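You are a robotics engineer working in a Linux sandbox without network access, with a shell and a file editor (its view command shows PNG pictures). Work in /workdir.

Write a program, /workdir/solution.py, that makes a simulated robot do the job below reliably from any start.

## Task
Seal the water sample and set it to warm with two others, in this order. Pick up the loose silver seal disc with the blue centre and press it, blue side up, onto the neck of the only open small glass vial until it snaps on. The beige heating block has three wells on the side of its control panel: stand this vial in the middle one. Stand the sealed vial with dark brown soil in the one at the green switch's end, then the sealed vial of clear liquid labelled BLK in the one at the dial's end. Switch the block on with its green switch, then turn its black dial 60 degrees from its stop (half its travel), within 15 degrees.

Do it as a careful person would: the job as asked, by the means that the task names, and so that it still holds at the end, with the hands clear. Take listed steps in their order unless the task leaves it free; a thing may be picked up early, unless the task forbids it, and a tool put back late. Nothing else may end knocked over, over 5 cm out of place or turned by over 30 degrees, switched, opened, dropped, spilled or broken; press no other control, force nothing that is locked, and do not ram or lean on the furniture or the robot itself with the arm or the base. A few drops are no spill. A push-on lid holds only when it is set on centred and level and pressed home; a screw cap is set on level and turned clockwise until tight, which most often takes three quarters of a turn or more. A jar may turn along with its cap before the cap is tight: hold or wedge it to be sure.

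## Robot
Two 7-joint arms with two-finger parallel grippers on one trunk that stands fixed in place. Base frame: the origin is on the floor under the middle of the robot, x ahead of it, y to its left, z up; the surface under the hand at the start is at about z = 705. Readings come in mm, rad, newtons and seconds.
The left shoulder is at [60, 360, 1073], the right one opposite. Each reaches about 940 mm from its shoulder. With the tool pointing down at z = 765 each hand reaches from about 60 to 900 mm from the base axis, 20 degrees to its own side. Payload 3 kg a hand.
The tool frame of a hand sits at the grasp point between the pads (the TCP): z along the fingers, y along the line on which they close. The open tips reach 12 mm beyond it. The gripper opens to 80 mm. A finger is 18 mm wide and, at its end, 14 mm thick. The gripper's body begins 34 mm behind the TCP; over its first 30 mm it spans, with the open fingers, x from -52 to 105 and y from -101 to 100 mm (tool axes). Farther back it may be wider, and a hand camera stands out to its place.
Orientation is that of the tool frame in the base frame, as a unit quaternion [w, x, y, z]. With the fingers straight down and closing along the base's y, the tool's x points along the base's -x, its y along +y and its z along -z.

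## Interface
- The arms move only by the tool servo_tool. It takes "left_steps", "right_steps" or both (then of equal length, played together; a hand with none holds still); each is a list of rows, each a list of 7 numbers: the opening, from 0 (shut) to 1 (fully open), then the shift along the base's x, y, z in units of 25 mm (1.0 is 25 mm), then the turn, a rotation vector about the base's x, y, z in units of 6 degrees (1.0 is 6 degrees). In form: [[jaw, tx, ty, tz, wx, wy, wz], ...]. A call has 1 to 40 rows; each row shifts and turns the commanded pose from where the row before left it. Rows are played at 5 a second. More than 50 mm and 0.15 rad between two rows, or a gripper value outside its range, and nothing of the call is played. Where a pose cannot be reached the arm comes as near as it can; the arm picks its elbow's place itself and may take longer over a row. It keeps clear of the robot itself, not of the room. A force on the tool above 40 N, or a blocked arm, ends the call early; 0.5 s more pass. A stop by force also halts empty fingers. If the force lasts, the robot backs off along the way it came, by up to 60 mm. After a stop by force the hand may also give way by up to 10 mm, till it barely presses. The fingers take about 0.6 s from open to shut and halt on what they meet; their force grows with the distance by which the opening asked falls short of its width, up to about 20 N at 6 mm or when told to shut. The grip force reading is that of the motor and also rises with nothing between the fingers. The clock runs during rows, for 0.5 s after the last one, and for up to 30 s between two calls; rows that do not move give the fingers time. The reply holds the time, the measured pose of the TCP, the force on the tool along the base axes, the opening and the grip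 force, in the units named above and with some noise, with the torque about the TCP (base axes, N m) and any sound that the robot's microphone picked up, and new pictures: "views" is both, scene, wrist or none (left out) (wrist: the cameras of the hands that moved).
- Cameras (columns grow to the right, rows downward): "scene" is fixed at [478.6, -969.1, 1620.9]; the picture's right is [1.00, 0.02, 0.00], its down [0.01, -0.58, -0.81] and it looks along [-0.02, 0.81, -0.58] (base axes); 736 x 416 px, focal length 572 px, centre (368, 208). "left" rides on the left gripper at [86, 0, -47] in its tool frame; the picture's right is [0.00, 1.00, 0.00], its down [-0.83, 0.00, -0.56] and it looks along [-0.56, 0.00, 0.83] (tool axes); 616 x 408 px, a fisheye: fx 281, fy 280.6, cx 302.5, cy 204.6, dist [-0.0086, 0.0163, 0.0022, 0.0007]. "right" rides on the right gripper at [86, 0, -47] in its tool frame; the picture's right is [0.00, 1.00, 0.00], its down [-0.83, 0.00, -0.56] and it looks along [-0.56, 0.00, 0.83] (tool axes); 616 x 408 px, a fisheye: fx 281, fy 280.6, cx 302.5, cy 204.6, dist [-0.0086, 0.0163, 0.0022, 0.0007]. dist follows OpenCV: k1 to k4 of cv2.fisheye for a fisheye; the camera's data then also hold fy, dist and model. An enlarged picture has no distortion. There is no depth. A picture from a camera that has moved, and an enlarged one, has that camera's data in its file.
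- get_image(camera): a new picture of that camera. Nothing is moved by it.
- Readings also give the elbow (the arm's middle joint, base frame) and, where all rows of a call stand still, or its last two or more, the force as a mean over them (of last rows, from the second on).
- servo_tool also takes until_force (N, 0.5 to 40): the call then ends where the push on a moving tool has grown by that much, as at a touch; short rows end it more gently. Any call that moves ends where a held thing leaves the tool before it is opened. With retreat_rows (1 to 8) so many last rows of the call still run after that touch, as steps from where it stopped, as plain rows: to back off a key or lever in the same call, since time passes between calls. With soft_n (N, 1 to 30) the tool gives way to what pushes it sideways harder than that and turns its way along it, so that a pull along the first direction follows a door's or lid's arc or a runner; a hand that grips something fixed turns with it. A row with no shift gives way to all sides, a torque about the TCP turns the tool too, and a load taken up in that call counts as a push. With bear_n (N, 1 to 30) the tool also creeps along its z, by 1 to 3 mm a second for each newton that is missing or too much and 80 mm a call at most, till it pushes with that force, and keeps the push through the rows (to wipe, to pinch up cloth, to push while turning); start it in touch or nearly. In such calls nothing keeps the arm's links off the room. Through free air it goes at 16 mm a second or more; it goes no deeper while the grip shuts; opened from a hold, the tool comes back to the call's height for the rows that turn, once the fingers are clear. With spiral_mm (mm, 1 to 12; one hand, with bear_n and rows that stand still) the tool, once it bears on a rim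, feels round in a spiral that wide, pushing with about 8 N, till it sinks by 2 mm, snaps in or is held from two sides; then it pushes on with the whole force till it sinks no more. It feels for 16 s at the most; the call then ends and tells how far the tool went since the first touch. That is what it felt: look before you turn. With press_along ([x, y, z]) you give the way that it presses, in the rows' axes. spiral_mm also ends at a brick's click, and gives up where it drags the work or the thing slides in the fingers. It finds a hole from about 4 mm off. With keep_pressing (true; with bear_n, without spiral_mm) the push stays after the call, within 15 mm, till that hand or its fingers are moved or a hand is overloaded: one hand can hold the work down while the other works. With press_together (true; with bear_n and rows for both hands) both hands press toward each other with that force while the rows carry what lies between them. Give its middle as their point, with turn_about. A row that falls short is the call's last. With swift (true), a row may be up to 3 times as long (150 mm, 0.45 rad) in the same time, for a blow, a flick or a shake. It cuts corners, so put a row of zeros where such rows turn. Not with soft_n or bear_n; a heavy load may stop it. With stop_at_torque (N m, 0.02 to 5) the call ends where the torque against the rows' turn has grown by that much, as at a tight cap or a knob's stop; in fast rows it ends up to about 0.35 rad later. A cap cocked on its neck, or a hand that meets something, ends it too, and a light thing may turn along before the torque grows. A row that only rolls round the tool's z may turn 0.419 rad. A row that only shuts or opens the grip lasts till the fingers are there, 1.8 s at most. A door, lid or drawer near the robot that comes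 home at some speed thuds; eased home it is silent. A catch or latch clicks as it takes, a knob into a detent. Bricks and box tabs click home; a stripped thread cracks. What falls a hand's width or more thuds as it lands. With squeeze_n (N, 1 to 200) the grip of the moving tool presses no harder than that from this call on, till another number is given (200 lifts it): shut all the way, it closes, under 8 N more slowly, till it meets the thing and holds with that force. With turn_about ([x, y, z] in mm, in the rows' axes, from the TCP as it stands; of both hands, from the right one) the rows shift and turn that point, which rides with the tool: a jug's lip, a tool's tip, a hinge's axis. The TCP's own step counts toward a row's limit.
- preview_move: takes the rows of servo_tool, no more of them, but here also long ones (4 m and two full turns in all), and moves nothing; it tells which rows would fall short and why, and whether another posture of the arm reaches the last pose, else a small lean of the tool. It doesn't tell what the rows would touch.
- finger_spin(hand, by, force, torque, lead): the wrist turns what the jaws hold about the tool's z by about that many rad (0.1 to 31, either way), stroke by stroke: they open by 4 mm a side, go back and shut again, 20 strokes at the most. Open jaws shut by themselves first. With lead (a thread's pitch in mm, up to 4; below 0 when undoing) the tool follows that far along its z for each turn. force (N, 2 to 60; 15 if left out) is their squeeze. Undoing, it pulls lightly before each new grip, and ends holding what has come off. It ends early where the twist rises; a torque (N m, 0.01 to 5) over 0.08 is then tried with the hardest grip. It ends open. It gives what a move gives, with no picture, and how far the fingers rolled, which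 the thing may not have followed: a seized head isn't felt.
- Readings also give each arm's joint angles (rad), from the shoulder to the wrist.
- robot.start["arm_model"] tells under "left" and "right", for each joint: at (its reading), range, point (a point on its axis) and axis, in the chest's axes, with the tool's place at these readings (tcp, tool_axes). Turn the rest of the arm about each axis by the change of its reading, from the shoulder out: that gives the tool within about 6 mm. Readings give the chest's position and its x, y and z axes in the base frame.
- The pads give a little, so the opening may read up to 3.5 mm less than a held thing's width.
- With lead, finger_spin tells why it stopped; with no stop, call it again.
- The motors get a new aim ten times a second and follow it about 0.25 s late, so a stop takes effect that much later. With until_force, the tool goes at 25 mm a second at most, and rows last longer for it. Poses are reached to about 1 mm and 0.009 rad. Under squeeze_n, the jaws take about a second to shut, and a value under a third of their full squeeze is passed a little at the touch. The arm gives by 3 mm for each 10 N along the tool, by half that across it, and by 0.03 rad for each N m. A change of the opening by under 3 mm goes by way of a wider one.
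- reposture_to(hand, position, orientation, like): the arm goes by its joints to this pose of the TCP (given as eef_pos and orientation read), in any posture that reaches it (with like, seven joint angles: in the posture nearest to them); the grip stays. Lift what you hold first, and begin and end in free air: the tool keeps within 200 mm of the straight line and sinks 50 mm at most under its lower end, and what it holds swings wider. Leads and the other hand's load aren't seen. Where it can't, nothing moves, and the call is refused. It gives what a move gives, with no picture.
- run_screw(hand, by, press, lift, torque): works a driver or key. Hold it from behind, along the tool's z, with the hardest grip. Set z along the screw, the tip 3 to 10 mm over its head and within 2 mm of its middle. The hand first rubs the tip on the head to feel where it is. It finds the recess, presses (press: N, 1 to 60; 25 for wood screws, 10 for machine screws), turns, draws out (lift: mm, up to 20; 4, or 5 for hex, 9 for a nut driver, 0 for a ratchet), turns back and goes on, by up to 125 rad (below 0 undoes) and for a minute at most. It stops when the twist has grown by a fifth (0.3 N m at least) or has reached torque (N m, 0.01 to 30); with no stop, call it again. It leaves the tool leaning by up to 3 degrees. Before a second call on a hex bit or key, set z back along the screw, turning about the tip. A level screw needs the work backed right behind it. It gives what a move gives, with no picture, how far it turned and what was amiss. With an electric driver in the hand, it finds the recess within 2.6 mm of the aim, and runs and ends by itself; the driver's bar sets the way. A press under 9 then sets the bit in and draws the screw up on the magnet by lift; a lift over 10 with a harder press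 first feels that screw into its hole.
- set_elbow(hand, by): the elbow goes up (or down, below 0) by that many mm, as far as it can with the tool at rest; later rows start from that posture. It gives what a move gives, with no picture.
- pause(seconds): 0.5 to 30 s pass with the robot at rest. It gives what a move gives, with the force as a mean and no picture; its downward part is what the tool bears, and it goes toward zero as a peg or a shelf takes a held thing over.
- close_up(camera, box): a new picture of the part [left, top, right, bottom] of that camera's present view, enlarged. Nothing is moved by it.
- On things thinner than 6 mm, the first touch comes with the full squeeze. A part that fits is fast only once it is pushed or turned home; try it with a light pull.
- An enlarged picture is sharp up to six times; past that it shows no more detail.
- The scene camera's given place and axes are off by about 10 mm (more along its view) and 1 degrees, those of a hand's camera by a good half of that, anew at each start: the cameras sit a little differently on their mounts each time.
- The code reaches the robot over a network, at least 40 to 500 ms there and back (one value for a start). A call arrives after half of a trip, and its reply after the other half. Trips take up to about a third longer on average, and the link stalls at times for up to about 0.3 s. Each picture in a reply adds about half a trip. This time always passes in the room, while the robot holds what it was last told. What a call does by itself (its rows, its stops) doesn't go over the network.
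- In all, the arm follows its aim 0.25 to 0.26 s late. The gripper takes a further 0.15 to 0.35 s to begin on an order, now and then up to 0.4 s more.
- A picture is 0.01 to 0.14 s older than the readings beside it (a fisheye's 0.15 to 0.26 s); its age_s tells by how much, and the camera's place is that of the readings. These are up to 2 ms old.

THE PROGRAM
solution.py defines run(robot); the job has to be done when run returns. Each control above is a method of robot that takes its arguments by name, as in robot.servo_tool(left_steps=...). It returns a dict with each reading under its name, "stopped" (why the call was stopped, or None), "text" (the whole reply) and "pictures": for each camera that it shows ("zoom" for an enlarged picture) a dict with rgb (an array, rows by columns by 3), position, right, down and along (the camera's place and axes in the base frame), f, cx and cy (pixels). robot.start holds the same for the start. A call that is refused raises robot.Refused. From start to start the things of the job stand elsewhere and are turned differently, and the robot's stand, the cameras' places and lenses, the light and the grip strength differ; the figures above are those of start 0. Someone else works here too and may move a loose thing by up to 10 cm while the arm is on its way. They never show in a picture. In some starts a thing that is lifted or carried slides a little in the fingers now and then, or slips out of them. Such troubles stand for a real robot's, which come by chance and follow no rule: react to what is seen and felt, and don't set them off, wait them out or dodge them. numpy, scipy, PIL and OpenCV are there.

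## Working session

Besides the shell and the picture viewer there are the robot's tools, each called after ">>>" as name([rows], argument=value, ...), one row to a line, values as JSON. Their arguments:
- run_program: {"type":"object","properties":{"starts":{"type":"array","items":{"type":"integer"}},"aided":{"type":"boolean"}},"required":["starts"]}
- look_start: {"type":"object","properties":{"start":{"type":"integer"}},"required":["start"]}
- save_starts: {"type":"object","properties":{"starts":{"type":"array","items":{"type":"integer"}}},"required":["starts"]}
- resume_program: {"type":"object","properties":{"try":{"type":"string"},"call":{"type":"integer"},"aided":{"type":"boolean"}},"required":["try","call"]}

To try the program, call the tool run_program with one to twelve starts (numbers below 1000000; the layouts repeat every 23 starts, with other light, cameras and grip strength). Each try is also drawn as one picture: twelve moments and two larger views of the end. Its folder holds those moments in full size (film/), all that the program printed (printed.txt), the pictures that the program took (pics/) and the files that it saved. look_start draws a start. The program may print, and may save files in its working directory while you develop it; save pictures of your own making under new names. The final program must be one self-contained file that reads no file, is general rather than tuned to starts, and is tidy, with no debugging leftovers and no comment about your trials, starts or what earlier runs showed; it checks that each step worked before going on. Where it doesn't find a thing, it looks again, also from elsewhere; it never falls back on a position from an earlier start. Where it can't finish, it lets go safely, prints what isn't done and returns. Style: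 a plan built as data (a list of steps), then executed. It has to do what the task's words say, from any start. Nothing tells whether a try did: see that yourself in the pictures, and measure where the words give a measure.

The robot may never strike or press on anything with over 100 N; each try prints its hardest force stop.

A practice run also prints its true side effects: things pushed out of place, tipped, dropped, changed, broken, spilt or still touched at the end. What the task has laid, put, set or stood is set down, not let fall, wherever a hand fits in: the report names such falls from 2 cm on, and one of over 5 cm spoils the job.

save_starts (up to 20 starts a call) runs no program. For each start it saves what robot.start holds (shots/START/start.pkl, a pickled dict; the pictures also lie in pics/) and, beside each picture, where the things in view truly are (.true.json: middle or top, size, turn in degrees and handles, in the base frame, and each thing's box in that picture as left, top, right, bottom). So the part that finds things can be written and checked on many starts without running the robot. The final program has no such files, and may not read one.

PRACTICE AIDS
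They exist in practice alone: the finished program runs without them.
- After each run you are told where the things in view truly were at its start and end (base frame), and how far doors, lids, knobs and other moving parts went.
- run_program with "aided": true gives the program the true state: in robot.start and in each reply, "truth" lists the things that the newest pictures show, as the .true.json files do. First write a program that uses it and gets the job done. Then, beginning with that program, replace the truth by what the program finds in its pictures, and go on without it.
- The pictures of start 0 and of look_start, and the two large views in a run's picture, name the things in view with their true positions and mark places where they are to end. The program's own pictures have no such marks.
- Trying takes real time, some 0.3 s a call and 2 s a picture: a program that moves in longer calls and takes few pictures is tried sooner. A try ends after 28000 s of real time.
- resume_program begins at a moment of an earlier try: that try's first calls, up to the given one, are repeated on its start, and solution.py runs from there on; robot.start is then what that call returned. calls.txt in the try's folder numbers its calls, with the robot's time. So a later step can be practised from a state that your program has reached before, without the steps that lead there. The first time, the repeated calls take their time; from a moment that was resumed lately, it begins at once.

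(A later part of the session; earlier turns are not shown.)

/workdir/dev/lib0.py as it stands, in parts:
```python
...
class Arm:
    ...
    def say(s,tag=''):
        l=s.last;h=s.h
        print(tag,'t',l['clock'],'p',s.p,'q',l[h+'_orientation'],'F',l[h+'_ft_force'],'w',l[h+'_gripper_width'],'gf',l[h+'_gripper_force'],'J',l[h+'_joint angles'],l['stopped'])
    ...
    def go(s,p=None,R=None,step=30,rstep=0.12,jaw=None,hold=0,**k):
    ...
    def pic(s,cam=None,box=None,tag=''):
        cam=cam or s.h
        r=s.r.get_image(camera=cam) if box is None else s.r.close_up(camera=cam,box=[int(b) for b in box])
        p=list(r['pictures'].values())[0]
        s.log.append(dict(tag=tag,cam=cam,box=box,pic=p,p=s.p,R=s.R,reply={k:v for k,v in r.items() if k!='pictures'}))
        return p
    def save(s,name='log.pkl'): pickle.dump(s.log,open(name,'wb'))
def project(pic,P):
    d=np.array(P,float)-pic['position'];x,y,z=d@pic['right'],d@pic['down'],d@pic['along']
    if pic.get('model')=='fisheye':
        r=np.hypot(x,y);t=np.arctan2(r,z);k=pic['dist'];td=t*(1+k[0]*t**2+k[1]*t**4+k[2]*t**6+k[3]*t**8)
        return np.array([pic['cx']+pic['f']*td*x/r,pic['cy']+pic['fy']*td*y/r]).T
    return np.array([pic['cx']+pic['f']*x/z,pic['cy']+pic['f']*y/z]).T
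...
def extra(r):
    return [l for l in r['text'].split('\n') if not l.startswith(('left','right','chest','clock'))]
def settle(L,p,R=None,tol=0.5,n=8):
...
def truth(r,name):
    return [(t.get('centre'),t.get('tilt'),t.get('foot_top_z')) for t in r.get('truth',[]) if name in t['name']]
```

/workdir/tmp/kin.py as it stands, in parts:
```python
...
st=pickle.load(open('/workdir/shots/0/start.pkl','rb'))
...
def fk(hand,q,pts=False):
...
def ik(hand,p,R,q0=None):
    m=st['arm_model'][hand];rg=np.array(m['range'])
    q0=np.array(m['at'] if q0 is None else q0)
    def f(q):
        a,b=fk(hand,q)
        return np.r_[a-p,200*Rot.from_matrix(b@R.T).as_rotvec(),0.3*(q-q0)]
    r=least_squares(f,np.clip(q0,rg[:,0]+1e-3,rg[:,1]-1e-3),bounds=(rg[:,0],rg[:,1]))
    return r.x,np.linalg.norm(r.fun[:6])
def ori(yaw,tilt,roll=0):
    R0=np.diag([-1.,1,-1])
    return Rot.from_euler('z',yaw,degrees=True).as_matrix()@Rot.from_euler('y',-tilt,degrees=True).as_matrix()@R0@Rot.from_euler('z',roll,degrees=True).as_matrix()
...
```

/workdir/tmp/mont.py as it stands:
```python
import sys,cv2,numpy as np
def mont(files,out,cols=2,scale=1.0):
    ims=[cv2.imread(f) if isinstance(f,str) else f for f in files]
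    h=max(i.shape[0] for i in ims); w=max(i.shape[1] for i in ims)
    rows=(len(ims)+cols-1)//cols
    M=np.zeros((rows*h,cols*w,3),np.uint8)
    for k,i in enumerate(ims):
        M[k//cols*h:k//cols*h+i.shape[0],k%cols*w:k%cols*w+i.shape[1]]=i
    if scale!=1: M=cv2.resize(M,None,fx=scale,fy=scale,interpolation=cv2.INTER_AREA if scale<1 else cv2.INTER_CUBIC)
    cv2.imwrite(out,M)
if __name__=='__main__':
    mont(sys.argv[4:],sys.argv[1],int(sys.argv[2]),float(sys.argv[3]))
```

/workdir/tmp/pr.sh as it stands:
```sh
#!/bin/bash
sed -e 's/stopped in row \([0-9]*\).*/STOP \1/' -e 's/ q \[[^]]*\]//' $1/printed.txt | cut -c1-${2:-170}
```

>>> run_program(starts=[0], aided=true)

```text
start 0: the program crashed; ended at 49 s after 25 calls; force stops 0; side effects: none; picture: runs/007_start0/film.png
truly, at the start (base frame, mm): uncrimped water vial middle [430.0, -70.0, 742.0], turned -90.0 degrees; middle front block well top [831.0, 110.0, 791.0], turned -90.0 degrees; uncrimped soil vial middle [430.0, 100.0, 742.0], turned -90.0 degrees; left front block well top [831.0, 152.0, 791.0], turned -90.0 degrees; blank headspace vial middle [463.0, 262.0, 743.0], turned 147.0 degrees; right front block well top [831.0, 68.0, 791.0], turned -90.0 degrees; heating block switch middle [744.0, 182.0, 747.0], turned to -7.0 degrees (shut -7.0, open 7.0); block temperature dial middle [742.0, 50.0, 752.0], turned to 0.0 degrees (shut 0.0, open 120.0); crimper lever middle [861.0, -178.0, 1029.0], turned to -0.0 degrees (shut 0.0, open 60.0); crimper jaw middle [810.0, -150.0, 838.0], slid to -0.0 (shut 0.0, open 27.0); solvent beaker middle [580.0, -230.0, 741.0], turned -90.0 degrees; yellow tube cap middle [584.0, 274.0, 803.0], turned -84.0 degrees; headspace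 vial middle [618.0, -62.0, 747.0], turned -107.0 degrees; headspace vial middle [618.0, -26.0, 747.0], turned -94.0 degrees; dispenser plunger middle [870.0, -380.0, 1007.0], slid to -0.0 (shut 0.0, open 28.0); crimp cap middle [430.0, 100.0, 782.0], turned -90.0 degrees
truly, at the end (base frame, mm): uncrimped water vial middle [430.0, -70.0, 742.0], turned -90.0 degrees; middle front block well top [831.0, 110.0, 791.0], turned -90.0 degrees; uncrimped soil vial middle [398.0, 121.0, 716.0], turned -117.0 degrees; left front block well top [831.0, 152.0, 791.0], turned -90.0 degrees; blank headspace vial middle [463.0, 262.0, 743.0], turned 147.0 degrees; right front block well top [831.0, 68.0, 791.0], turned -90.0 degrees; heating block switch middle [744.0, 182.0, 747.0], turned to -7.0 degrees (shut -7.0, open 7.0); block temperature dial middle [742.0, 50.0, 752.0], turned to 0.0 degrees (shut 0.0, open 120.0); crimp cap middle [363.0, 138.0, 716.0], turned -117.0 degrees; crimped oil vial middle [582.0, 10.0, 747.0], turned -104.0 degrees; headspace vial middle [618.0, 82.0, 747.0], turned -105.0 degrees; headspace vial middle [618.0, 46.0, 747.0], turned -68.0 degrees; headspace rack middle [600.0, 10.0, 722.0], turned -90.0 degrees; orange-capped sample tube middle [584.0, 242.0, 759.0], turned -100.0 degrees; headspace vial middle [618.0, -26.0, 747.0], turned -94.0 degrees; yellow tube cap middle [584.0, 274.0, 803.0], turned -84.0 degrees
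truly, parts that move: heating block switch turns from -7 (shut) to 7 (open) degrees: -7 at the start, -7 to -7 on the way, -7 at the end; block temperature dial turns from 0 (shut) to 120 (open) degrees: 0 at the start, 0 to 0 on the way, 0 at the end; crimper lever turns from 0 (shut) to 60 (open) degrees: -0 at the start, -0 to -0 on the way, -0 at the end; crimper jaw slides from 0 (shut) to 27 (open) mm: -0 at the start, -0 to -0 on the way, -0 at the end; dispenser plunger slides from 0 (shut) to 28 (open) mm: -0 at the start, -0 to -0 on the way, -0 at the end
] [ 0.   -0.23 -0.57]
go t 16.1 p [451.4 149.4 998.5] q [0.001, 0.709, 0.705, 0.002] F [-0.2, 0.3, 1.2] w 80.0 gf 0.1 J [0.449, -0.211, 0.045, 2.51, 0.009, 0.84, -1.089] None
   err [ 1.4 -0.6 -1.5] [ 0.08 -0.24 -0.32]
go t 20.5 p [447.1 101.2 951.2] q [0.044, 0.952, -0.254, 0.168] F [0.0, 0.6, -0.2] w 80.0 gf 0.0 J [0.723, -0.138, -0.155, 2.716, -0.173, 0.216, -2.936] None
   err [-2.9  1.2  1.2] [ 0.08 -0.04  0.14]
go t 24.1 p [449.  102.3 950.3] q [0.043, 0.952, -0.253, 0.169] F [-0.1, -0.1, 0.3] w 80.0 gf 0.0 J [1.737, -0.337, -1.269, 2.646, -0.918, 0.372, -2.405] stopped in row 1 (left hand): the arm was blocked (forearm on something outside); the commanded pose is now the measured one
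   err [ 47.89 -17.93 136.76] [ 8.7  13.34  5.27]
go t 27.4 p [440.2 101.5 851.7] q [0.07, 0.931, -0.272, 0.235] F [0.2, -0.1, 1.2] w 40.1 gf 0.1 J [2.658, -0.363, -2.272, 2.492, -2.091, 0.159, -1.363] stopped in row 12 (left hand): the arm was blocked (forearm on something outside); the commanded pose is now the measured one
   err [10.2  1.5 86.7] [4.12 6.42 2.38]
settled 7 [ -1.5 -10.8  29.6]
closed t 46.5 p [428.3  89.  794.7] q [0.07, 0.911, -0.302, 0.271] F [0.3, 0.1, 0.3] w 0.1 gf 15.4 J [2.812, -0.527, -2.36, 2.454, -2.487, 0.34, -1.049] None
go t 47.8 p [427.1  89.1 807.2] q [0.073, 0.911, -0.301, 0.273] F [0.8, 0.7, 0.4] w 0.1 gf 15.8 J [2.742, -0.51, -2.295, 2.473, -2.45, 0.33, -1.091] stopped in row 3 (left hand): the arm was blocked (forearm on something outside); the commanded pose is now the measured one
   err [ -2.9 -10.9 -67.8] [ 3.33  1.58 -0.99]
Traceback (most recent call last):
  File "solution.py", line 85, in run
    p=L.pic(); L.pic(box=box(project(p,L.p),180,180));print(truth(L.log[-1]['reply'],'soil'),L.p)
               ~~~~~^^^^^^^^^^^^^^^^^^^^^^^^^^^^^^^^^
  File "solution.py", line 33, in pic
    r=s.r.get_image(camera=cam) if box is None else s.r.close_up(camera=cam,box=[int(b) for b in box])
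                                                    ~~~~~~~~~~~~^^^^^^^^^^^^^^^^^^^^^^^^^^^^^^^^^^^^^^
Refused: 425 is not a number from 0 to 408
```

```bash
cd /workdir/runs/007_start0/pics; ls; python3 ../../../tmp/mont.py ../../../tmp/a.png 2 1 $(ls *zoom.png | head -4) ../film/07*.png ../film/10*.png
```

```text
000_left.json
000_left.png
000_right.json
000_right.png
000_scene.json
000_scene.png
002_zoom.json
002_zoom.png
003_zoom.json
003_zoom.png
006_zoom.json
006_zoom.png
007_zoom.json
007_zoom.png
026_left.json
026_left.png
027_zoom.json
027_zoom.png
031_left.json
031_left.png
```

View /workdir/tmp/a.png

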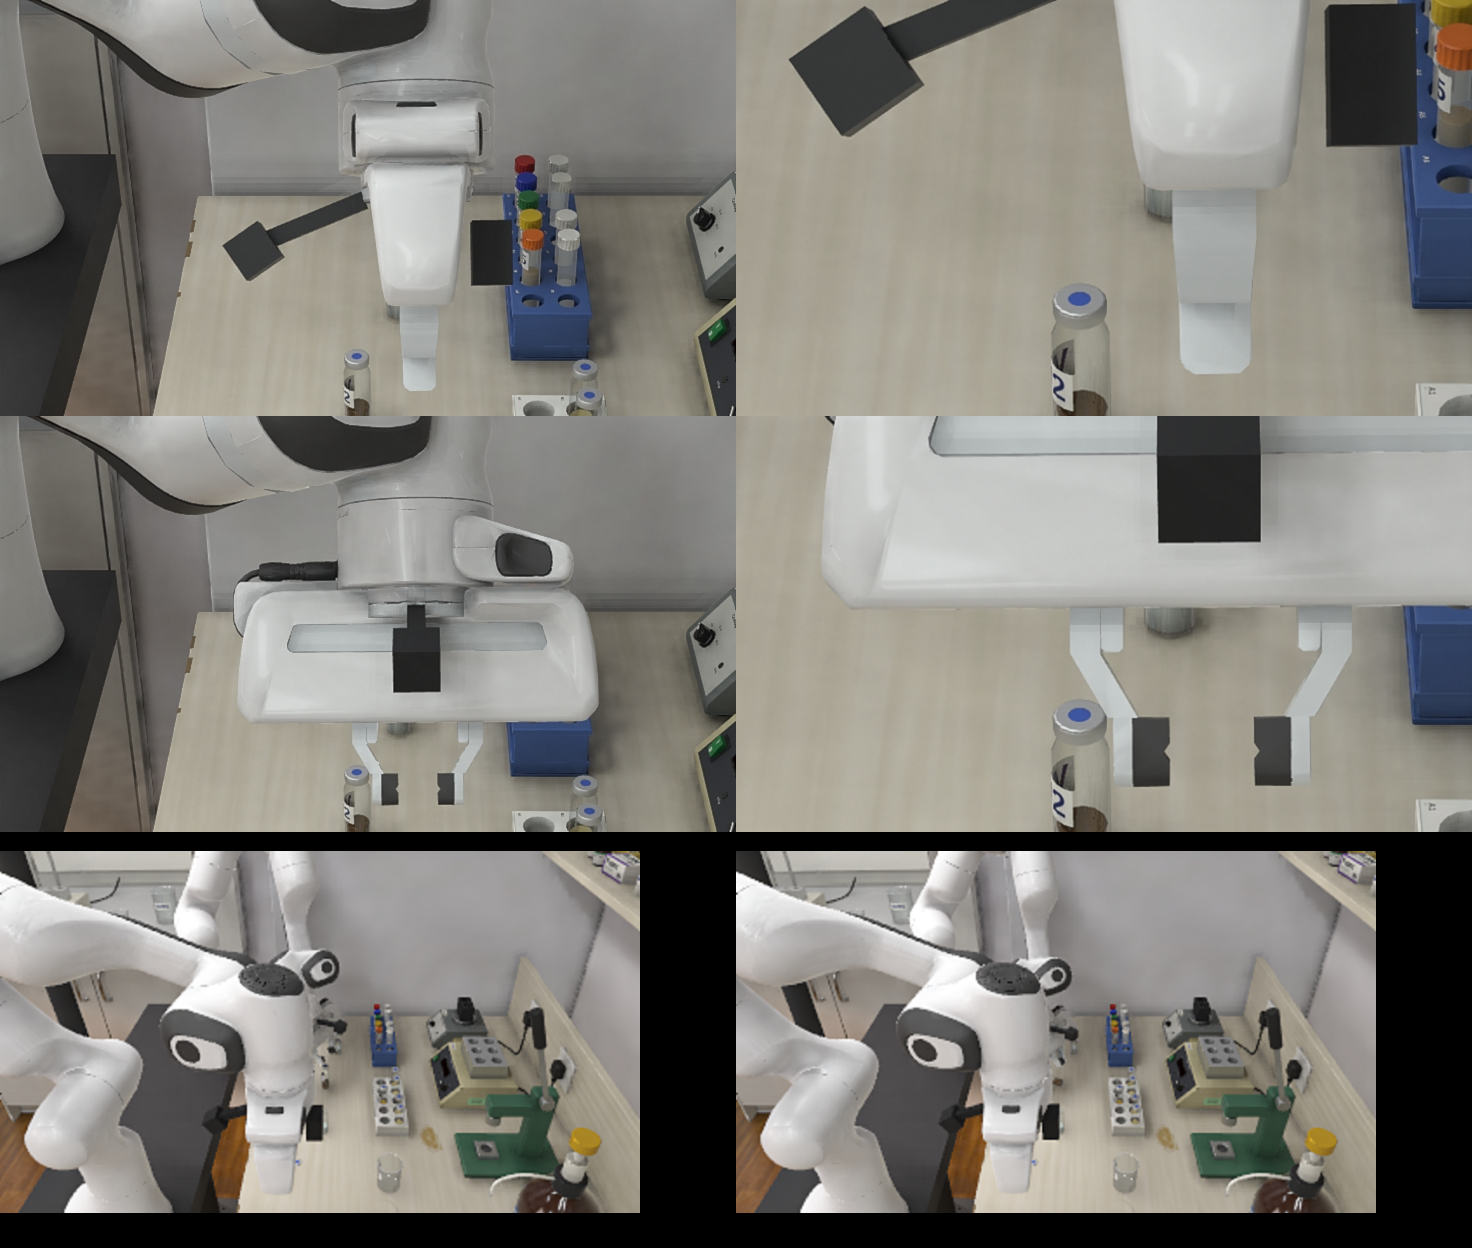

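```bash
cd /workdir; cat > tmp/k2.py <<'E'
from kin import *
np.set_printoptions(precision=2,suppress=True,linewidth=150)
for q in [[0.723, -0.138, -0.155, 2.716, -0.173, 0.216, -2.936],[1.737, -0.337, -1.269, 2.646, -0.918, 0.372, -2.405],[2.658, -0.363, -2.272, 2.492, -2.091, 0.159, -1.363],[2.742, -0.51, -2.295, 2.473, -2.45, 0.33, -1.091]]:
    p,R,P=fk('left',np.array(q),True);print(p,'elbow',P[3],'wrist',P[4])
print(ik('left',np.array([430,100,765.]),ori(-35,36,180),[0.723, -0.138, -0.155, 2.716, -0.173, 0.216, -2.936]))
for P in [(430,-70,765),(430,100,765),(310,242,765),(553,189,765)]:
    q=np.array(st['arm_model']['left']['at'])
    a=np.degrees(np.arctan2(P[1]-360,P[0]-60))
    for d in [180,150,120,90,75,60,45,30,0]:
        q,e=ik('left',np.array(P),ori(a+d,35,180),q)
        q0=q.copy();q0[2]=0
        q,e=ik('left',np.array(P),ori(a+d,35,180),q0)
        _,_,PP=fk('left',q,True)
        print(P,d,round(a+d),round(e,1),q,PP[3].round(),PP[4].round())
E
cd tmp; python3 k2.py
```

```text
[446.95 100.81 951.32] elbow [  96.44  344.92 1397.32] wrist [ 324.33  191.95 1116.36]
[449.15 102.56 950.47] elbow [ 151.2   427.17 1379.46] wrist [ 363.3   218.91 1122.74]
[440.21 101.64 851.82] elbow [ 232.71  379.46 1349.67] wrist [ 417.21  219.22 1042.17]
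[427.45  89.39 807.54] elbow [ 270.12  381.62 1322.27] wrist [ 407.1   193.31 1005.97]
(array([ 0.62,  0.54, -0.  ,  2.68,  0.  , -0.58, -3.14]), np.float64(28.681875004505795))
(430, -70, 765) 180 131 0.0 [ 0.76  0.87  0.12  1.53 -0.09  1.35  0.06] [ 267.  149. 1213.] [ 464. -102.  985.]
(430, -70, 765) 150 101 0.0 [ 0.87  0.84  0.08  1.61 -0.32  1.28 -0.26] [ 241.  134. 1224.] [ 417. -122.  983.]
(430, -70, 765) 120 71 0.0 [ 0.94  0.75  0.05  1.79 -0.58  1.09 -0.52] [ 219.  134. 1248.] [ 370. -109.  978.]
(430, -70, 765) 90 41 0.0 [ 0.97  0.66  0.02  1.98 -0.91  0.82 -0.7 ] [ 206.  146. 1272.] [345. -68. 973.]
(430, -70, 765) 75 26 0.0 [ 0.97  0.63 -0.01  2.06 -1.12  0.68 -0.76] [ 204.  153. 1281.] [344. -44. 971.]
(430, -70, 765) 60 11 0.0 [ 0.94  0.6  -0.03  2.11 -1.36  0.54 -0.78] [ 207.  161. 1286.] [352. -21. 970.]
(430, -70, 765) 45 -4 0.0 [ 0.9   0.6  -0.03  2.13 -1.65  0.41 -0.77] [ 215.  169. 1288.] [368.  -4. 971.]
(430, -70, 765) 30 -19 0.0 [ 0.83  0.6  -0.01  2.11 -1.99  0.29 -0.72] [ 227.  178. 1287.] [388.   6. 972.]
(430, -70, 765) 0 -49 0.0 [ 0.51  0.67  0.27  2.01 -2.69  0.13 -0.65] [ 275.  215. 1272.] [430.  11. 975.]
(430, 100, 765) 180 145 0.0 [ 0.49  0.61  0.12  2.05 -0.08  1.1   0.06] [ 274.  234. 1286.] [471.  77. 985.]
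(430, 100, 765) 150 115 0.0 [ 0.62  0.58  0.08  2.1  -0.34  1.05 -0.18] [ 254.  214. 1291.] [435.  50. 984.]
(430, 100, 765) 120 85 0.0 [ 0.71  0.53  0.04  2.22 -0.64  0.91 -0.38] [ 233.  208. 1304.] [393.  51. 981.]
(430, 100, 765) 90 55 0.0 [ 0.74  0.47  0.    2.36 -1.05  0.72 -0.49] [ 219.  214. 1318.] [364.  79. 979.]
(430, 100, 765) 75 40 0.0 [ 0.74  0.44 -0.02  2.41 -1.31  0.62 -0.51] [ 217.  220. 1323.] [360.  97. 979.]
(430, 100, 765) 60 25 0.0 [ 0.71  0.43 -0.03  2.44 -1.61  0.53 -0.49] [ 218.  228. 1326.] [363. 114. 979.]
(430, 100, 765) 45 10 0.0 [ 0.66  0.42 -0.02  2.45 -1.94  0.46 -0.45] [ 223.  236. 1328.] [370. 128. 980.]
(430, 100, 765) 30 -5 0.0 [ 0.6   0.42  0.01  2.44 -2.29  0.39 -0.38] [ 229.  244. 1327.] [381. 137. 981.]
(430, 100, 765) 0 -35 0.0 [ 0.01  0.5   0.49  2.41 -2.86  0.33 -0.53] [ 275.  319. 1315.] [409. 169. 978.]
(310, 242, 765) 180 155 0.0 [ 0.31  0.31  0.11  2.66 -0.06  0.79  0.04] [ 224.  297. 1349.] [354. 225. 985.]
(310, 242, 765) 150 125 0.0 [ 0.46  0.3   0.07  2.68 -0.38  0.77 -0.07] [ 211.  278. 1351.] [331. 200. 985.]
(310, 242, 765) 120 95 0.0 [ 0.57  0.27  0.03  2.75 -0.78  0.7  -0.14] [ 197.  269. 1355.] [302. 194. 985.]
(310, 242, 765) 90 65 0.0 [ 0.62  0.24  0.    2.82 -1.28  0.63 -0.14] [ 187.  270. 1361.] [279. 204. 985.]
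(310, 242, 765) 75 50 0.0 [ 0.62  0.23 -0.01  2.85 -1.57  0.61 -0.11] [ 184.  273. 1363.] [272. 212. 985.]
(310, 242, 765) 60 35 0.0 [ 0.6   0.21 -0.01  2.88 -1.88  0.59 -0.08] [ 183.  277. 1364.] [267. 221. 985.]
(310, 242, 765) 45 20 0.0 [ 0.57  0.21 -0.01  2.9  -2.19  0.59 -0.05] [ 182.  282. 1366.] [265. 230. 985.]
(310, 242, 765) 30 5 0.0 [ 0.54  0.2  -0.01  2.92 -2.51  0.59 -0.03] [ 183.  287. 1367.] [263. 240. 985.]
(310, 242, 765) 0 -25 3.8 [-1.55  1.08  0.93  2.99 -2.86  0.79 -1.67] [ 131.  661. 1178.] [237. 373. 933.]
(553, 189, 765) 180 161 0.0 [ 0.28  0.75  0.06  1.76 -0.04  1.24  0.03] [ 324.  279. 1247.] [598. 176. 985.]
(553, 189, 765) 150 131 0.0 [ 0.38  0.72  0.04  1.82 -0.3   1.18 -0.24] [ 311.  257. 1255.] [569. 138. 984.]
(553, 189, 765) 120 101 0.0 [ 0.44  0.66  0.03  1.97 -0.59  1.   -0.47] [ 293.  248. 1273.] [524. 128. 980.]
(553, 189, 765) 90 71 0.0 [ 0.46  0.58 -0.    2.14 -0.95  0.77 -0.62] [ 277.  252. 1292.] [485. 149. 976.]
(553, 189, 765) 75 56 0.0 [ 0.46  0.55 -0.02  2.21 -1.19  0.64 -0.66] [ 272.  258. 1299.] [474. 168. 974.]
(553, 189, 765) 60 41 0.0 [ 0.43  0.53 -0.03  2.25 -1.46  0.53 -0.67] [ 272.  267. 1304.] [470. 190. 974.]
(553, 189, 765) 45 26 0.0 [ 0.38  0.52 -0.03  2.26 -1.78  0.42 -0.64] [ 274.  278. 1306.] [475. 210. 975.]
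(553, 189, 765) 30 11 0.0 [ 0.31  0.53  0.    2.24 -2.13  0.33 -0.57] [ 280.  291. 1304.] [487. 225. 977.]
(553, 189, 765) 0 -19 0.0 [ 0.    0.58  0.26  2.16 -2.86  0.2  -0.44] [ 299.  338. 1294.] [515. 242. 980.]
```

```bash
cd /workdir; cat >> dev/lib0.py <<'E'
def box(uv,w,h=None,W=616,H=408):
    h=h or w
    x=np.clip(uv[0]-w/2,0,W-w);y=np.clip(uv[1]-h/2,0,H-h)
    return [x,y,x+w,y+h]
def swing(L,p,a,b,n=None,**k):
    """yaw/tilt interpolation"""
    p0=L.p;p=np.array(p,float)
    n=n or int(max(np.linalg.norm(p-p0)/25,np.abs(np.subtract(a,b)).max()/6))+1
    rows=[];Rp=L.R
    for i in range(1,n+1):
        R=ori(*(np.array(a)+(np.array(b)-a)*i/n),180)
        rows.append([L.jaw,*((p-p0)/n/25),*(np.degrees(Rot.from_matrix(R@Rp.T).as_rotvec())/6)]);Rp=R
    print('preview',L.r.preview_move(left_steps=[[float(x) for x in r] for r in rows])['text'])
    L.rows(rows,**k);L.say('swing');print('  elbow',L.last['left_elbow'])
E
cat > dev/e6.py <<'E'
def run(robot):
    L=Arm(robot,'left');Rr=Arm(robot,'right')
    Rr.go([400,-480,1080],ori(0,0))
    L.last=Rr.last
    R=ori(60,35,180);V=np.array([430,100,765.])
    swing(L,V-100*R[:,2],(180,0),(60,35))
    L.go(V-40*R[:,2],R,jaw=.5)
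    L.go(V,R,step=10);settle(L,V,R)
    p=L.pic(); L.pic(box=box(project(p,V),180,180))
    L.jaw=0;L.rows([[0]*7]*2);L.say('closed')
    L.go(V+[0,0,110],R,step=15)
    p=L.pic(); L.pic(box=box(project(p,L.p),180,180));print(truth(L.log[-1]['reply'],'soil'),L.p)
    R=ori(0,35,180);W=np.array([831,110,791.])
    swing(L,W+[0,0,85],(60,35),(0,35));settle(L,W+[0,0,66],R)
    p=L.pic(); L.pic(box=box(project(p,L.p),180,180));print(truth(L.log[-1]['reply'],'soil'),L.p)
    L.go(W+[0,0,10],R,step=3,until_force=4);print(extra(L.last))
    p=L.pic(); L.pic(box=box(project(p,L.p),180,180));print(truth(L.log[-1]['reply'],'soil'),L.p)
    L.jaw=.35;L.rows([[.35]+[0]*6]*2);L.say('open')
    L.go(L.p-50*R[:,2],step=10)
    p=L.pic(); L.pic(box=box(project(p,W),180,180));print(truth(L.log[-1]['reply'],'soil'),L.p)
    # switch
    a=np.array([.766,0,-.643]);u=np.array([.643,0,.766])
    S=np.array([742,182,748.])+5*u
    tip=S-12*R[:,2]-8*R[:,0]
    L.go(L.p+[-60,0,20],R,jaw=0)
    L.go(tip-40*a+[0,0,20],R)
    p=L.pic(); L.pic(box=box(project(p,S),140))
    settle(L,tip-10*a,R)
    L.go(tip+8*a,R,step=1,until_force=6);print(extra(L.last),(L.p-tip)@a)
    L.go(tip-40*a+[0,0,20],R)
    p=L.pic(); L.pic(box=box(project(p,S),240));print([t for t in L.log[-1]['reply']['truth'] if 'switch' in t['name']])
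    D=np.array([748,50,747.])
    Rd=Rot.from_rotvec(a*np.radians(-15)).as_matrix()@R
    L.go(D-60*a+[0,0,25],Rd,jaw=.45)
    p=L.pic(); L.pic(box=box(project(p,D),140))
    G=D-16*a
    L.go(G-20*Rd[:,2],Rd);settle(L,G-10*Rd[:,2],Rd);L.go(G,Rd,step=2,until_force=4)
    p=L.pic(); L.pic(box=box(project(p,D),140))
    L.jaw=0;L.rows([[0]*7]*2);L.say('closed')
    L.rows([[0,0,0,0,*(a*.5)]]*10);L.say('turned');print(extra(L.last),L.last['left_moment'])
    p=L.pic(); L.pic(box=box(project(p,D),140));print([t for t in L.log[-1]['reply']['truth'] if 'dial' in t['name']])
    L.jaw=.45;L.rows([[.45]+[0]*6]*2)
    L.go(L.p-50*L.R[:,2],step=10)
    p=L.pic(); L.pic(box=box(project(p,D),140))
    L.save()
E
cat dev/lib0.py dev/e6.py > solution.py
```

```text
(no output)
```

>>> run_program(starts=[0], aided=true)

```text
start 0: the program ran to its end; ended at 65 s after 50 calls; force stops 0; side effects: none; picture: runs/008_start0/film.png
truly, at the start (base frame, mm): uncrimped water vial middle [430.0, -70.0, 742.0], turned -90.0 degrees; middle front block well top [831.0, 110.0, 791.0], turned -90.0 degrees; uncrimped soil vial middle [430.0, 100.0, 742.0], turned -90.0 degrees; left front block well top [831.0, 152.0, 791.0], turned -90.0 degrees; blank headspace vial middle [463.0, 262.0, 743.0], turned 147.0 degrees; right front block well top [831.0, 68.0, 791.0], turned -90.0 degrees; heating block switch middle [744.0, 182.0, 747.0], turned to -7.0 degrees (shut -7.0, open 7.0); block temperature dial middle [742.0, 50.0, 752.0], turned to 0.0 degrees (shut 0.0, open 120.0); crimper lever middle [861.0, -178.0, 1029.0], turned to -0.0 degrees (shut 0.0, open 60.0); crimper jaw middle [810.0, -150.0, 838.0], slid to -0.0 (shut 0.0, open 27.0);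 solvent beaker middle [580.0, -230.0, 741.0], turned -90.0 degrees; yellow tube cap middle [584.0, 274.0, 803.0], turned -84.0 degrees; headspace vial middle [618.0, -62.0, 747.0], turned -107.0 degrees; headspace vial middle [618.0, -26.0, 747.0], turned -94.0 degrees; dispenser plunger middle [870.0, -380.0, 1007.0], slid to -0.0 (shut 0.0, open 28.0); crimp cap middle [430.0, 100.0, 782.0], turned -90.0 degrees
truly, at the end (base frame, mm): uncrimped water vial middle [430.0, -70.0, 742.0], turned -90.0 degrees; middle front block well top [831.0, 110.0, 791.0], turned -90.0 degrees; uncrimped soil vial middle [817.0, 108.0, 838.0], turned -86.0 degrees; left front block well top [831.0, 152.0, 791.0], turned -90.0 degrees; blank headspace vial middle [463.0, 262.0, 743.0], turned 147.0 degrees; right front block well top [831.0, 68.0, 791.0], turned -90.0 degrees; heating block switch middle [745.0, 182.0, 747.0], turned to 7.0 degrees (shut -7.0, open 7.0); block temperature dial middle [742.0, 50.0, 752.0], turned to 31.4 degrees (shut 0.0, open 120.0); headspace vial middle [618.0, 46.0, 747.0], turned -68.0 degrees; headspace vial middle [618.0, 82.0, 747.0], turned -105.0 degrees; headspace vial middle [618.0, -26.0, 747.0], turned -94.0 degrees; headspace rack middle [600.0, 10.0, 722.0], turned -90.0 degrees; crimped oil vial middle [582.0, 10.0, 747.0], turned -104.0 degrees; heating block middle [825.0, 110.0, 766.0], turned -90.0 degrees; headspace vial middle [618.0, -62.0, 747.0], turned -107.0 degrees; crimp cap middle [856.0, 110.0, 838.0], turned -86.0 degrees
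truly, parts that move: heating block switch turns from -7 (shut) to 7 (open) degrees: -7 at the start, -7 to 7 on the way, 7 at the end; block temperature dial turns from 0 (shut) to 120 (open) degrees: 0 at the start, 0 to 31.4 on the way, 31.4 at the end; crimper lever turns from 0 (shut) to 60 (open) degrees: -0 at the start, -0 to -0 on the way, -0 at the end; crimper jaw slides from 0 (shut) to 27 (open) mm: -0 at the start, -0 to -0 on the way, -0 at the end; dispenser plunger slides from 0 (shut) to 28 (open) mm: -0 at the start, -0 to -0 on the way, -0 at the end
 gf 13.8 J [0.168, 0.702, 0.007, 1.85, -1.696, 0.099, -1.311] None
   err [-1.44 -2.5   2.31] [-0.01  0.2  -0.36]
settled 1 [0.28 0.4  0.2 ]
go t 44.2 p [731.9 182.2 757.8] q [-0.002, 0.953, 0.001, 0.302] F [-0.6, 0.1, 0.3] w 0.2 gf 13.8 J [0.159, 0.874, 0.005, 1.674, -1.698, 0.101, -1.311] stopped in row 11 (left hand): the force on the tool changed by as much as was asked; the commanded pose now lies on the row's line, as far along as the tool got
   err [-6.01  0.2   5.87] [ 0.18 -0.17  0.18]
['heard: click', "stopped in row 11 (left hand): the force on the tool changed by as much as was asked; the commanded pose now lies on the row's line, as far along as the tool got"] -0.3758216845141383
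go t 45.5 p [699.7 182.  801. ] q [0.0, 0.954, -0.004, 0.299] F [0.0, 0.7, 0.0] w 0.2 gf 13.6 J [0.171, 0.71, 0.0, 1.845, -1.717, 0.094, -1.29] None
   err [-1.44  0.   -1.79] [ 0.14  0.2  -0.44]
[{'name': 'heating block switch', 'centre': [745.0, 182.0, 747.0], 'handles': [[742.0, 182.0, 749.0]], 'moves': 'turns', 'axis': [0.0, 1.0, 0.0], 'pivot': [746.0, 182.0, 746.0], 'now': 7.0, 'shut_open': [-7.0, 7.0]}]
go t 48.4 p [704.3  50.9 811.6] q [0.07, 0.945, 0.115, 0.298] F [0.9, -0.6, -0.4] w 35.9 gf 0.1 J [0.272, 0.782, 0.119, 1.724, -1.457, 0.213, -1.182] None
   err [2.26 0.9  1.02] [-0.16  0.04  0.54]
go t 50.6 p [721.8  50.2 774. ] q [0.073, 0.946, 0.109, 0.298] F [1.0, -0.8, 0.0] w 35.9 gf 0.2 J [0.279, 0.906, 0.099, 1.602, -1.485, 0.19, -1.173] None
   err [-2.36 -1.14  0.46] [-0.27 -0.02 -0.23]
settled 1 [-0.05 -0.37  0.79]
go t 53.9 p [736.6  50.5 755.4] q [0.072, 0.945, 0.113, 0.298] F [-3.4, 0.5, 1.3] w 35.9 gf 0.0 J [0.272, 0.981, 0.105, 1.52, -1.457, 0.195, -1.21] None
   err [ 0.86  0.5  -1.89] [-0.31 -0.01  0.25]
closed t 56.5 p [737.1  50.1 756.1] q [0.072, 0.945, 0.112, 0.299] F [-0.3, -3.0, 2.4] w 21.6 gf 20.1 J [0.272, 0.979, 0.103, 1.52, -1.459, 0.194, -1.206] None
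turned t 59.4 p [737.   49.9 756. ] q [-0.068, 0.946, -0.109, 0.297] F [2.3, -4.1, 0.4] w 21.5 gf 19.7 J [0.29, 0.969, 0.145, 1.524, -1.398, 0.379, -1.763] None
[] [-0.04, -0.02, -0.04]
[{'name': 'block temperature dial', 'centre': [742.0, 50.0, 752.0], 'handles': [[739.0, 50.0, 754.0]], 'moves': 'turns', 'axis': [0.77, 0.0, -0.64], 'pivot': [748.0, 50.0, 747.0], 'now': 31.4, 'shut_open': [0.0, 120.0]}]
go t 64.3 p [707.7  48.1 796.2] q [-0.068, 0.946, -0.109, 0.297] F [-0.2, -0.7, -0.8] w 35.4 gf 0.0 J [0.298, 0.815, 0.152, 1.688, -1.405, 0.387, -1.724] None
   err [-0.45  1.5  -0.51]
```

```bash
cd /workdir; tmp/pr.sh runs/008_start0 220 | head -42; cd runs/008_start0/pics; python3 ../../../tmp/mont.py ../../../tmp/a.png 4 0.7 *zoom.png
```

```text
go t 3.1 p [ 401.2 -478.7 1082.9] F [-0.1, 0.3, 0.4] w 79.8 gf 0.1 J [-0.047, -0.618, -0.262, 2.609, -0.162, 1.136, -0.194] None
   err [1.2 1.3 2.9] [ 0.11 -0.11  0.  ]
preview every row is in reach
swing t 8.7 p [400.9  51.6 846.7] F [0.1, -0.5, -0.7] w 80.0 gf 0.1 J [0.552, 0.311, 0.351, 2.33, -0.846, 0.981, -0.543] None
  elbow [189.9, 248.2, 1350.9]
go t 10.5 p [417.2  79.2 800. ] F [-0.5, -0.1, -0.2] w 39.9 gf 0.0 J [0.527, 0.408, 0.286, 2.337, -0.965, 0.89, -0.483] None
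   err [-1.33 -0.93  2.23] [0.07 0.22 0.08]
go t 12.3 p [432.5 100.8 763.1] F [-0.1, 1.0, -1.2] w 39.9 gf 0.1 J [0.513, 0.499, 0.229, 2.316, -1.068, 0.829, -0.433] None
   err [ 2.5  0.8 -1.9] [0.07 0.22 0.08]
settled 1 [-0.4  0.1  0. ]
closed t 16.0 p [429.6 100.1 764.7] F [-0.6, 0.3, -0.4] w 22.0 gf 20.1 J [0.52, 0.492, 0.23, 2.325, -1.072, 0.833, -0.417] None
go t 18.5 p [428.6 100.6 876.3] F [-0.2, -0.3, -1.4] w 22.0 gf 20.1 J [0.471, 0.183, 0.311, 2.416, -0.838, 0.932, -0.67] None
   err [-1.4  0.6  1.3] [-0.06  0.31 -0.08]
[([429.0, 101.0, 854.0], 1, [817.0, 892.0])] [428.6 100.6 876.3]
preview every row is in reach
swing t 24.1 p [831.7 111.  876.6] F [0.4, -1.4, 0.1] w 21.6 gf 20.7 J [0.047, 0.913, 0.325, 1.401, -1.019, 0.408, -2.1] None
  elbow [358.3, 323.3, 1202.8]
settled 2 [-0.2 -0.3  0.3]
[([817.0, 109.0, 844.0], 65, [813.0, 874.0])] [830.8 109.7 857.3]
go t 29.2 p [831.  108.6 850.2] F [-0.2, 0.2, -0.3] w 21.5 gf 19.9 J [0.08, 0.958, 0.283, 1.375, -1.056, 0.384, -2.053] STOP 5
   err [ 0.  -1.4 49.2] [ 0.11 -0.17  0.03]
["STOP 5
[([816.0, 108.0, 841.0], 79, [819.0, 864.0])] [831.  108.6 850.2]
open t 32.0 p [832.2 109.5 850.7] F [-0.7, 0.5, 0.1] w 28.3 gf 0.0 J [0.075, 0.96, 0.286, 1.374, -1.052, 0.377, -2.056] None
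go t 34.0 p [804.4 110.4 889.5] F [0.8, -1.1, -0.8] w 28.3 gf 0.1 J [0.058, 0.806, 0.297, 1.543, -1.059, 0.37, -2.014] None
   err [ 0.88  0.9  -2.16] 
[([817.0, 107.0, 838.0], 90, [822.0, 854.0])] [804.4 110.4 889.5]
go t 36.6 p [745.2 110.3 909.7] F [0.4, -0.4, -0.5] w 0.2 gf 13.5 J [0.079, 0.616, 0.262, 1.787, -1.136, 0.325, -1.869] None
   err [ 0.8 -0.1  0.2] [ 0.07 -0.17  0.14]
go t 38.5 p [699.7 179.5 805.1] F [0.1, -0.5, 0.6] w 0.2 gf 13.8 J [0.168, 0.702, 0.007, 1.85, -1.696, 0.099, -1.311] None
   err [-1.44 -2.5   2.31] [-0.01  0.2  -0.36]
settled 1 [0.28 0.4  0.2 ]
go t 44.2 p [731.9 182.2 757.8] F [-0.6, 0.1, 0.3] w 0.2 gf 13.8 J [0.159, 0.874, 0.005, 1.674, -1.698, 0.101, -1.311] STOP 11
   err [-6.01  0.2   5.87] [ 0.18 -0.17  0.18]
['heard: click', "STOP 11
go t 45.5 p [699.7 182.  801. ] F [0.0, 0.7, 0.0] w 0.2 gf 13.6 J [0.171, 0.71, 0.0, 1.845, -1.717, 0.094, -1.29] None
   err [-1.44  0.   -1.79] [ 0.14  0.2  -0.44]
[{'name': 'heating block switch', 'centre': [745.0, 182.0, 747.0], 'handles': [[742.0, 182.0, 749.0]], 'moves': 'turns', 'axis': [0.0, 1.0, 0.0], 'pivot': [746.0, 182.0, 746.0], 'now': 7.0, 'shut_open': [-7.0, 7.0]}]
go t 48.4 p [704.3  50.9 811.6] F [0.9, -0.6, -0.4] w 35.9 gf 0.1 J [0.272, 0.782, 0.119, 1.724, -1.457, 0.213, -1.182] None
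   err [2.26 0.9  1.02] [-0.16  0.04  0.54]
go t 50.6 p [721.8  50.2 774. ] F [1.0, -0.8, 0.0] w 35.9 gf 0.2 J [0.279, 0.906, 0.099, 1.602, -1.485, 0.19, -1.173] None
   err [-2.36 -1.14  0.46] [-0.27 -0.02 -0.23]
```

View /workdir/tmp/a.png

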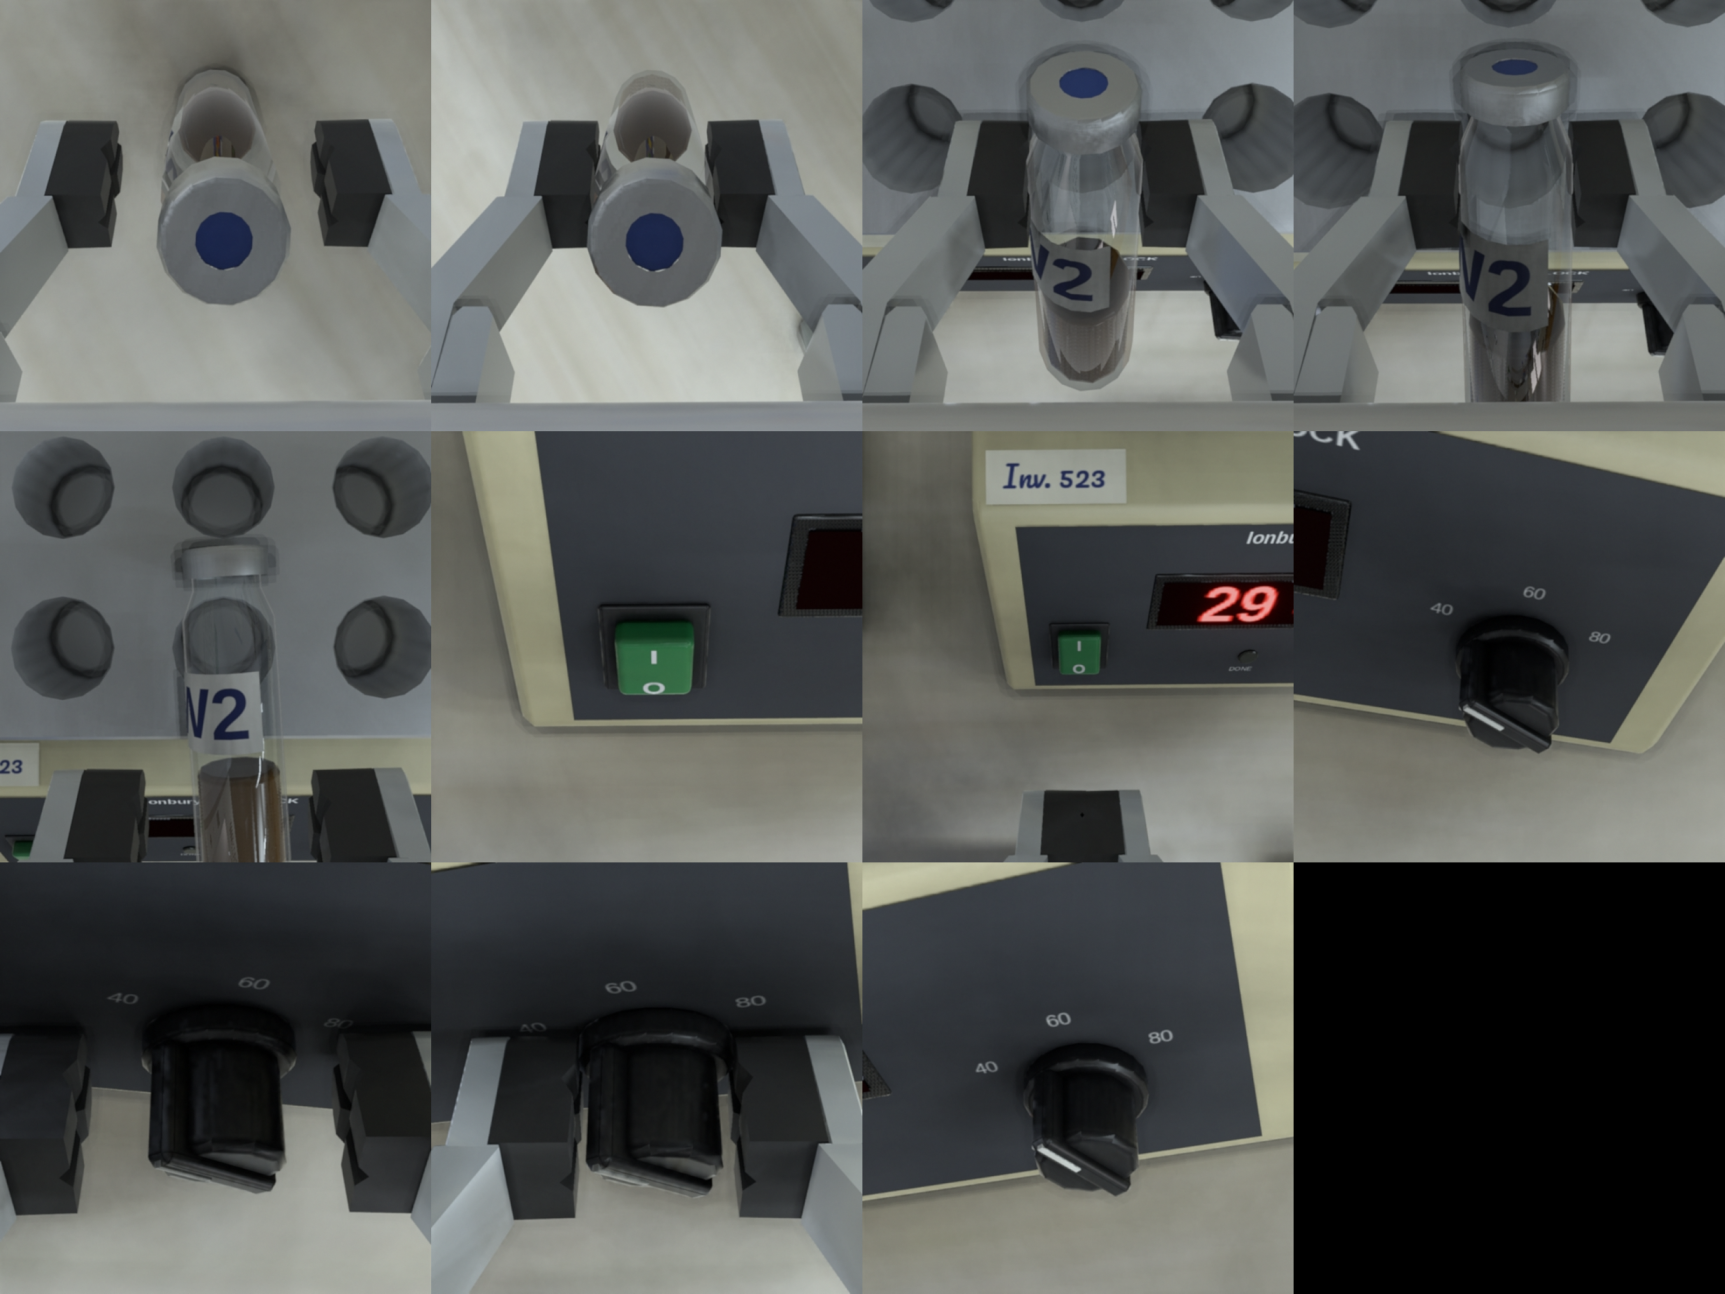

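```bash
cd /workdir/tmp; cat > k3.py <<'E'
from kin import *
import json,cv2
np.set_printoptions(precision=2,suppress=True,linewidth=150)
def jac(q):
    p,R=fk('left',q);J=np.zeros((6,7))
    for i in range(7):
        d=q.copy();d[i]+=1e-5;a,b=fk('left',d)
        J[:3,i]=(a-p)/1e-5;J[3:,i]=Rot.from_matrix(b@R.T).as_rotvec()/1e-5
    return p,R,J
def track(q,poses):
    q=np.array(q,float)
    for P,Rr in poses:
        for k in range(3):
            p,R,J=jac(q);e=np.r_[P-p,Rot.from_matrix(Rr@R.T).as_rotvec()]
            q=q+np.linalg.pinv(J)@e
    return q
def sw(p0,p1,a,b,n=30):
    return [(np.array(p0)+(np.array(p1)-p0)*i/n,ori(*(np.array(a)+(np.array(b)-a)*i/n),180)) for i in range(1,n+1)]
q=track(st['arm_model']['left']['at'],sw([426.4,290.3,1091],[400.9,51.6,846.7],(180,0),(60,35)));print(q,'vs [0.552, 0.311, 0.351, 2.33, -0.846, 0.981, -0.543]')
q=track([0.471, 0.183, 0.311, 2.416, -0.838, 0.932, -0.67],sw([428.6,100.6,876.3],[831.7,111,876.6],(60,35),(0,35)));print(q,'vs [0.047, 0.913, 0.325, 1.401, -1.019, 0.408, -2.1]')
q=track([0.079, 0.616, 0.262, 1.787, -1.136, 0.325, -1.869],sw([745.2,110.3,909.7],[699.7,179.5,805.1],(0,35),(0,35)));print(q,'vs [0.168, 0.702, 0.007, 1.85, -1.696, 0.099, -1.311]')
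def ray(pic,u,v):
    x=(u-pic['cx'])/pic['f'];y=(v-pic['cy'])/pic['fy'];td=np.hypot(x,y);t=td;k=pic['dist']
    for i in range(10): t=td/(1+k[0]*t**2+k[1]*t**4+k[2]*t**6+k[3]*t**8)
    return np.sin(t)*(x*pic['right']+y*pic['down'])/td+np.cos(t)*pic['along']
for s,uvs in [(1,[(447,10),(432,150),(400,275)]),(9,[(416,10),(402,150)])]:
    pic=pickle.load(open(f'../shots/{s}/start.pkl','rb'))['pictures']['left']
    for u,v in uvs:
        d=ray(pic,u,v);print(s,pic['position']+d*(705-pic['position'][2])/d[2])
pic=st['pictures']['left']
for u,v in [(20,60),(200,10)]:
    d=ray(pic,u,v);print(pic['position']+d*(705-pic['position'][2])/d[2])
E
python3 k3.py
```

```text
[ 0.55  0.31  0.35  2.33 -0.84  0.98 -0.55] vs [0.552, 0.311, 0.351, 2.33, -0.846, 0.981, -0.543]
[ 0.05  0.91  0.32  1.4  -1.03  0.41 -2.09] vs [0.047, 0.913, 0.325, 1.401, -1.019, 0.408, -2.1]
[ 0.16  0.7   0.02  1.85 -1.71  0.11 -1.3 ] vs [0.168, 0.702, 0.007, 1.85, -1.696, 0.099, -1.311]
1 [311.5  451.12 705.  ]
1 [538.79 459.2  705.  ]
1 [841.18 464.82 705.  ]
9 [467.53 414.53 705.  ]
9 [715.85 417.77 705.  ]
[ 278.01 -284.48  705.  ]
[286.59 139.39 705.  ]
```

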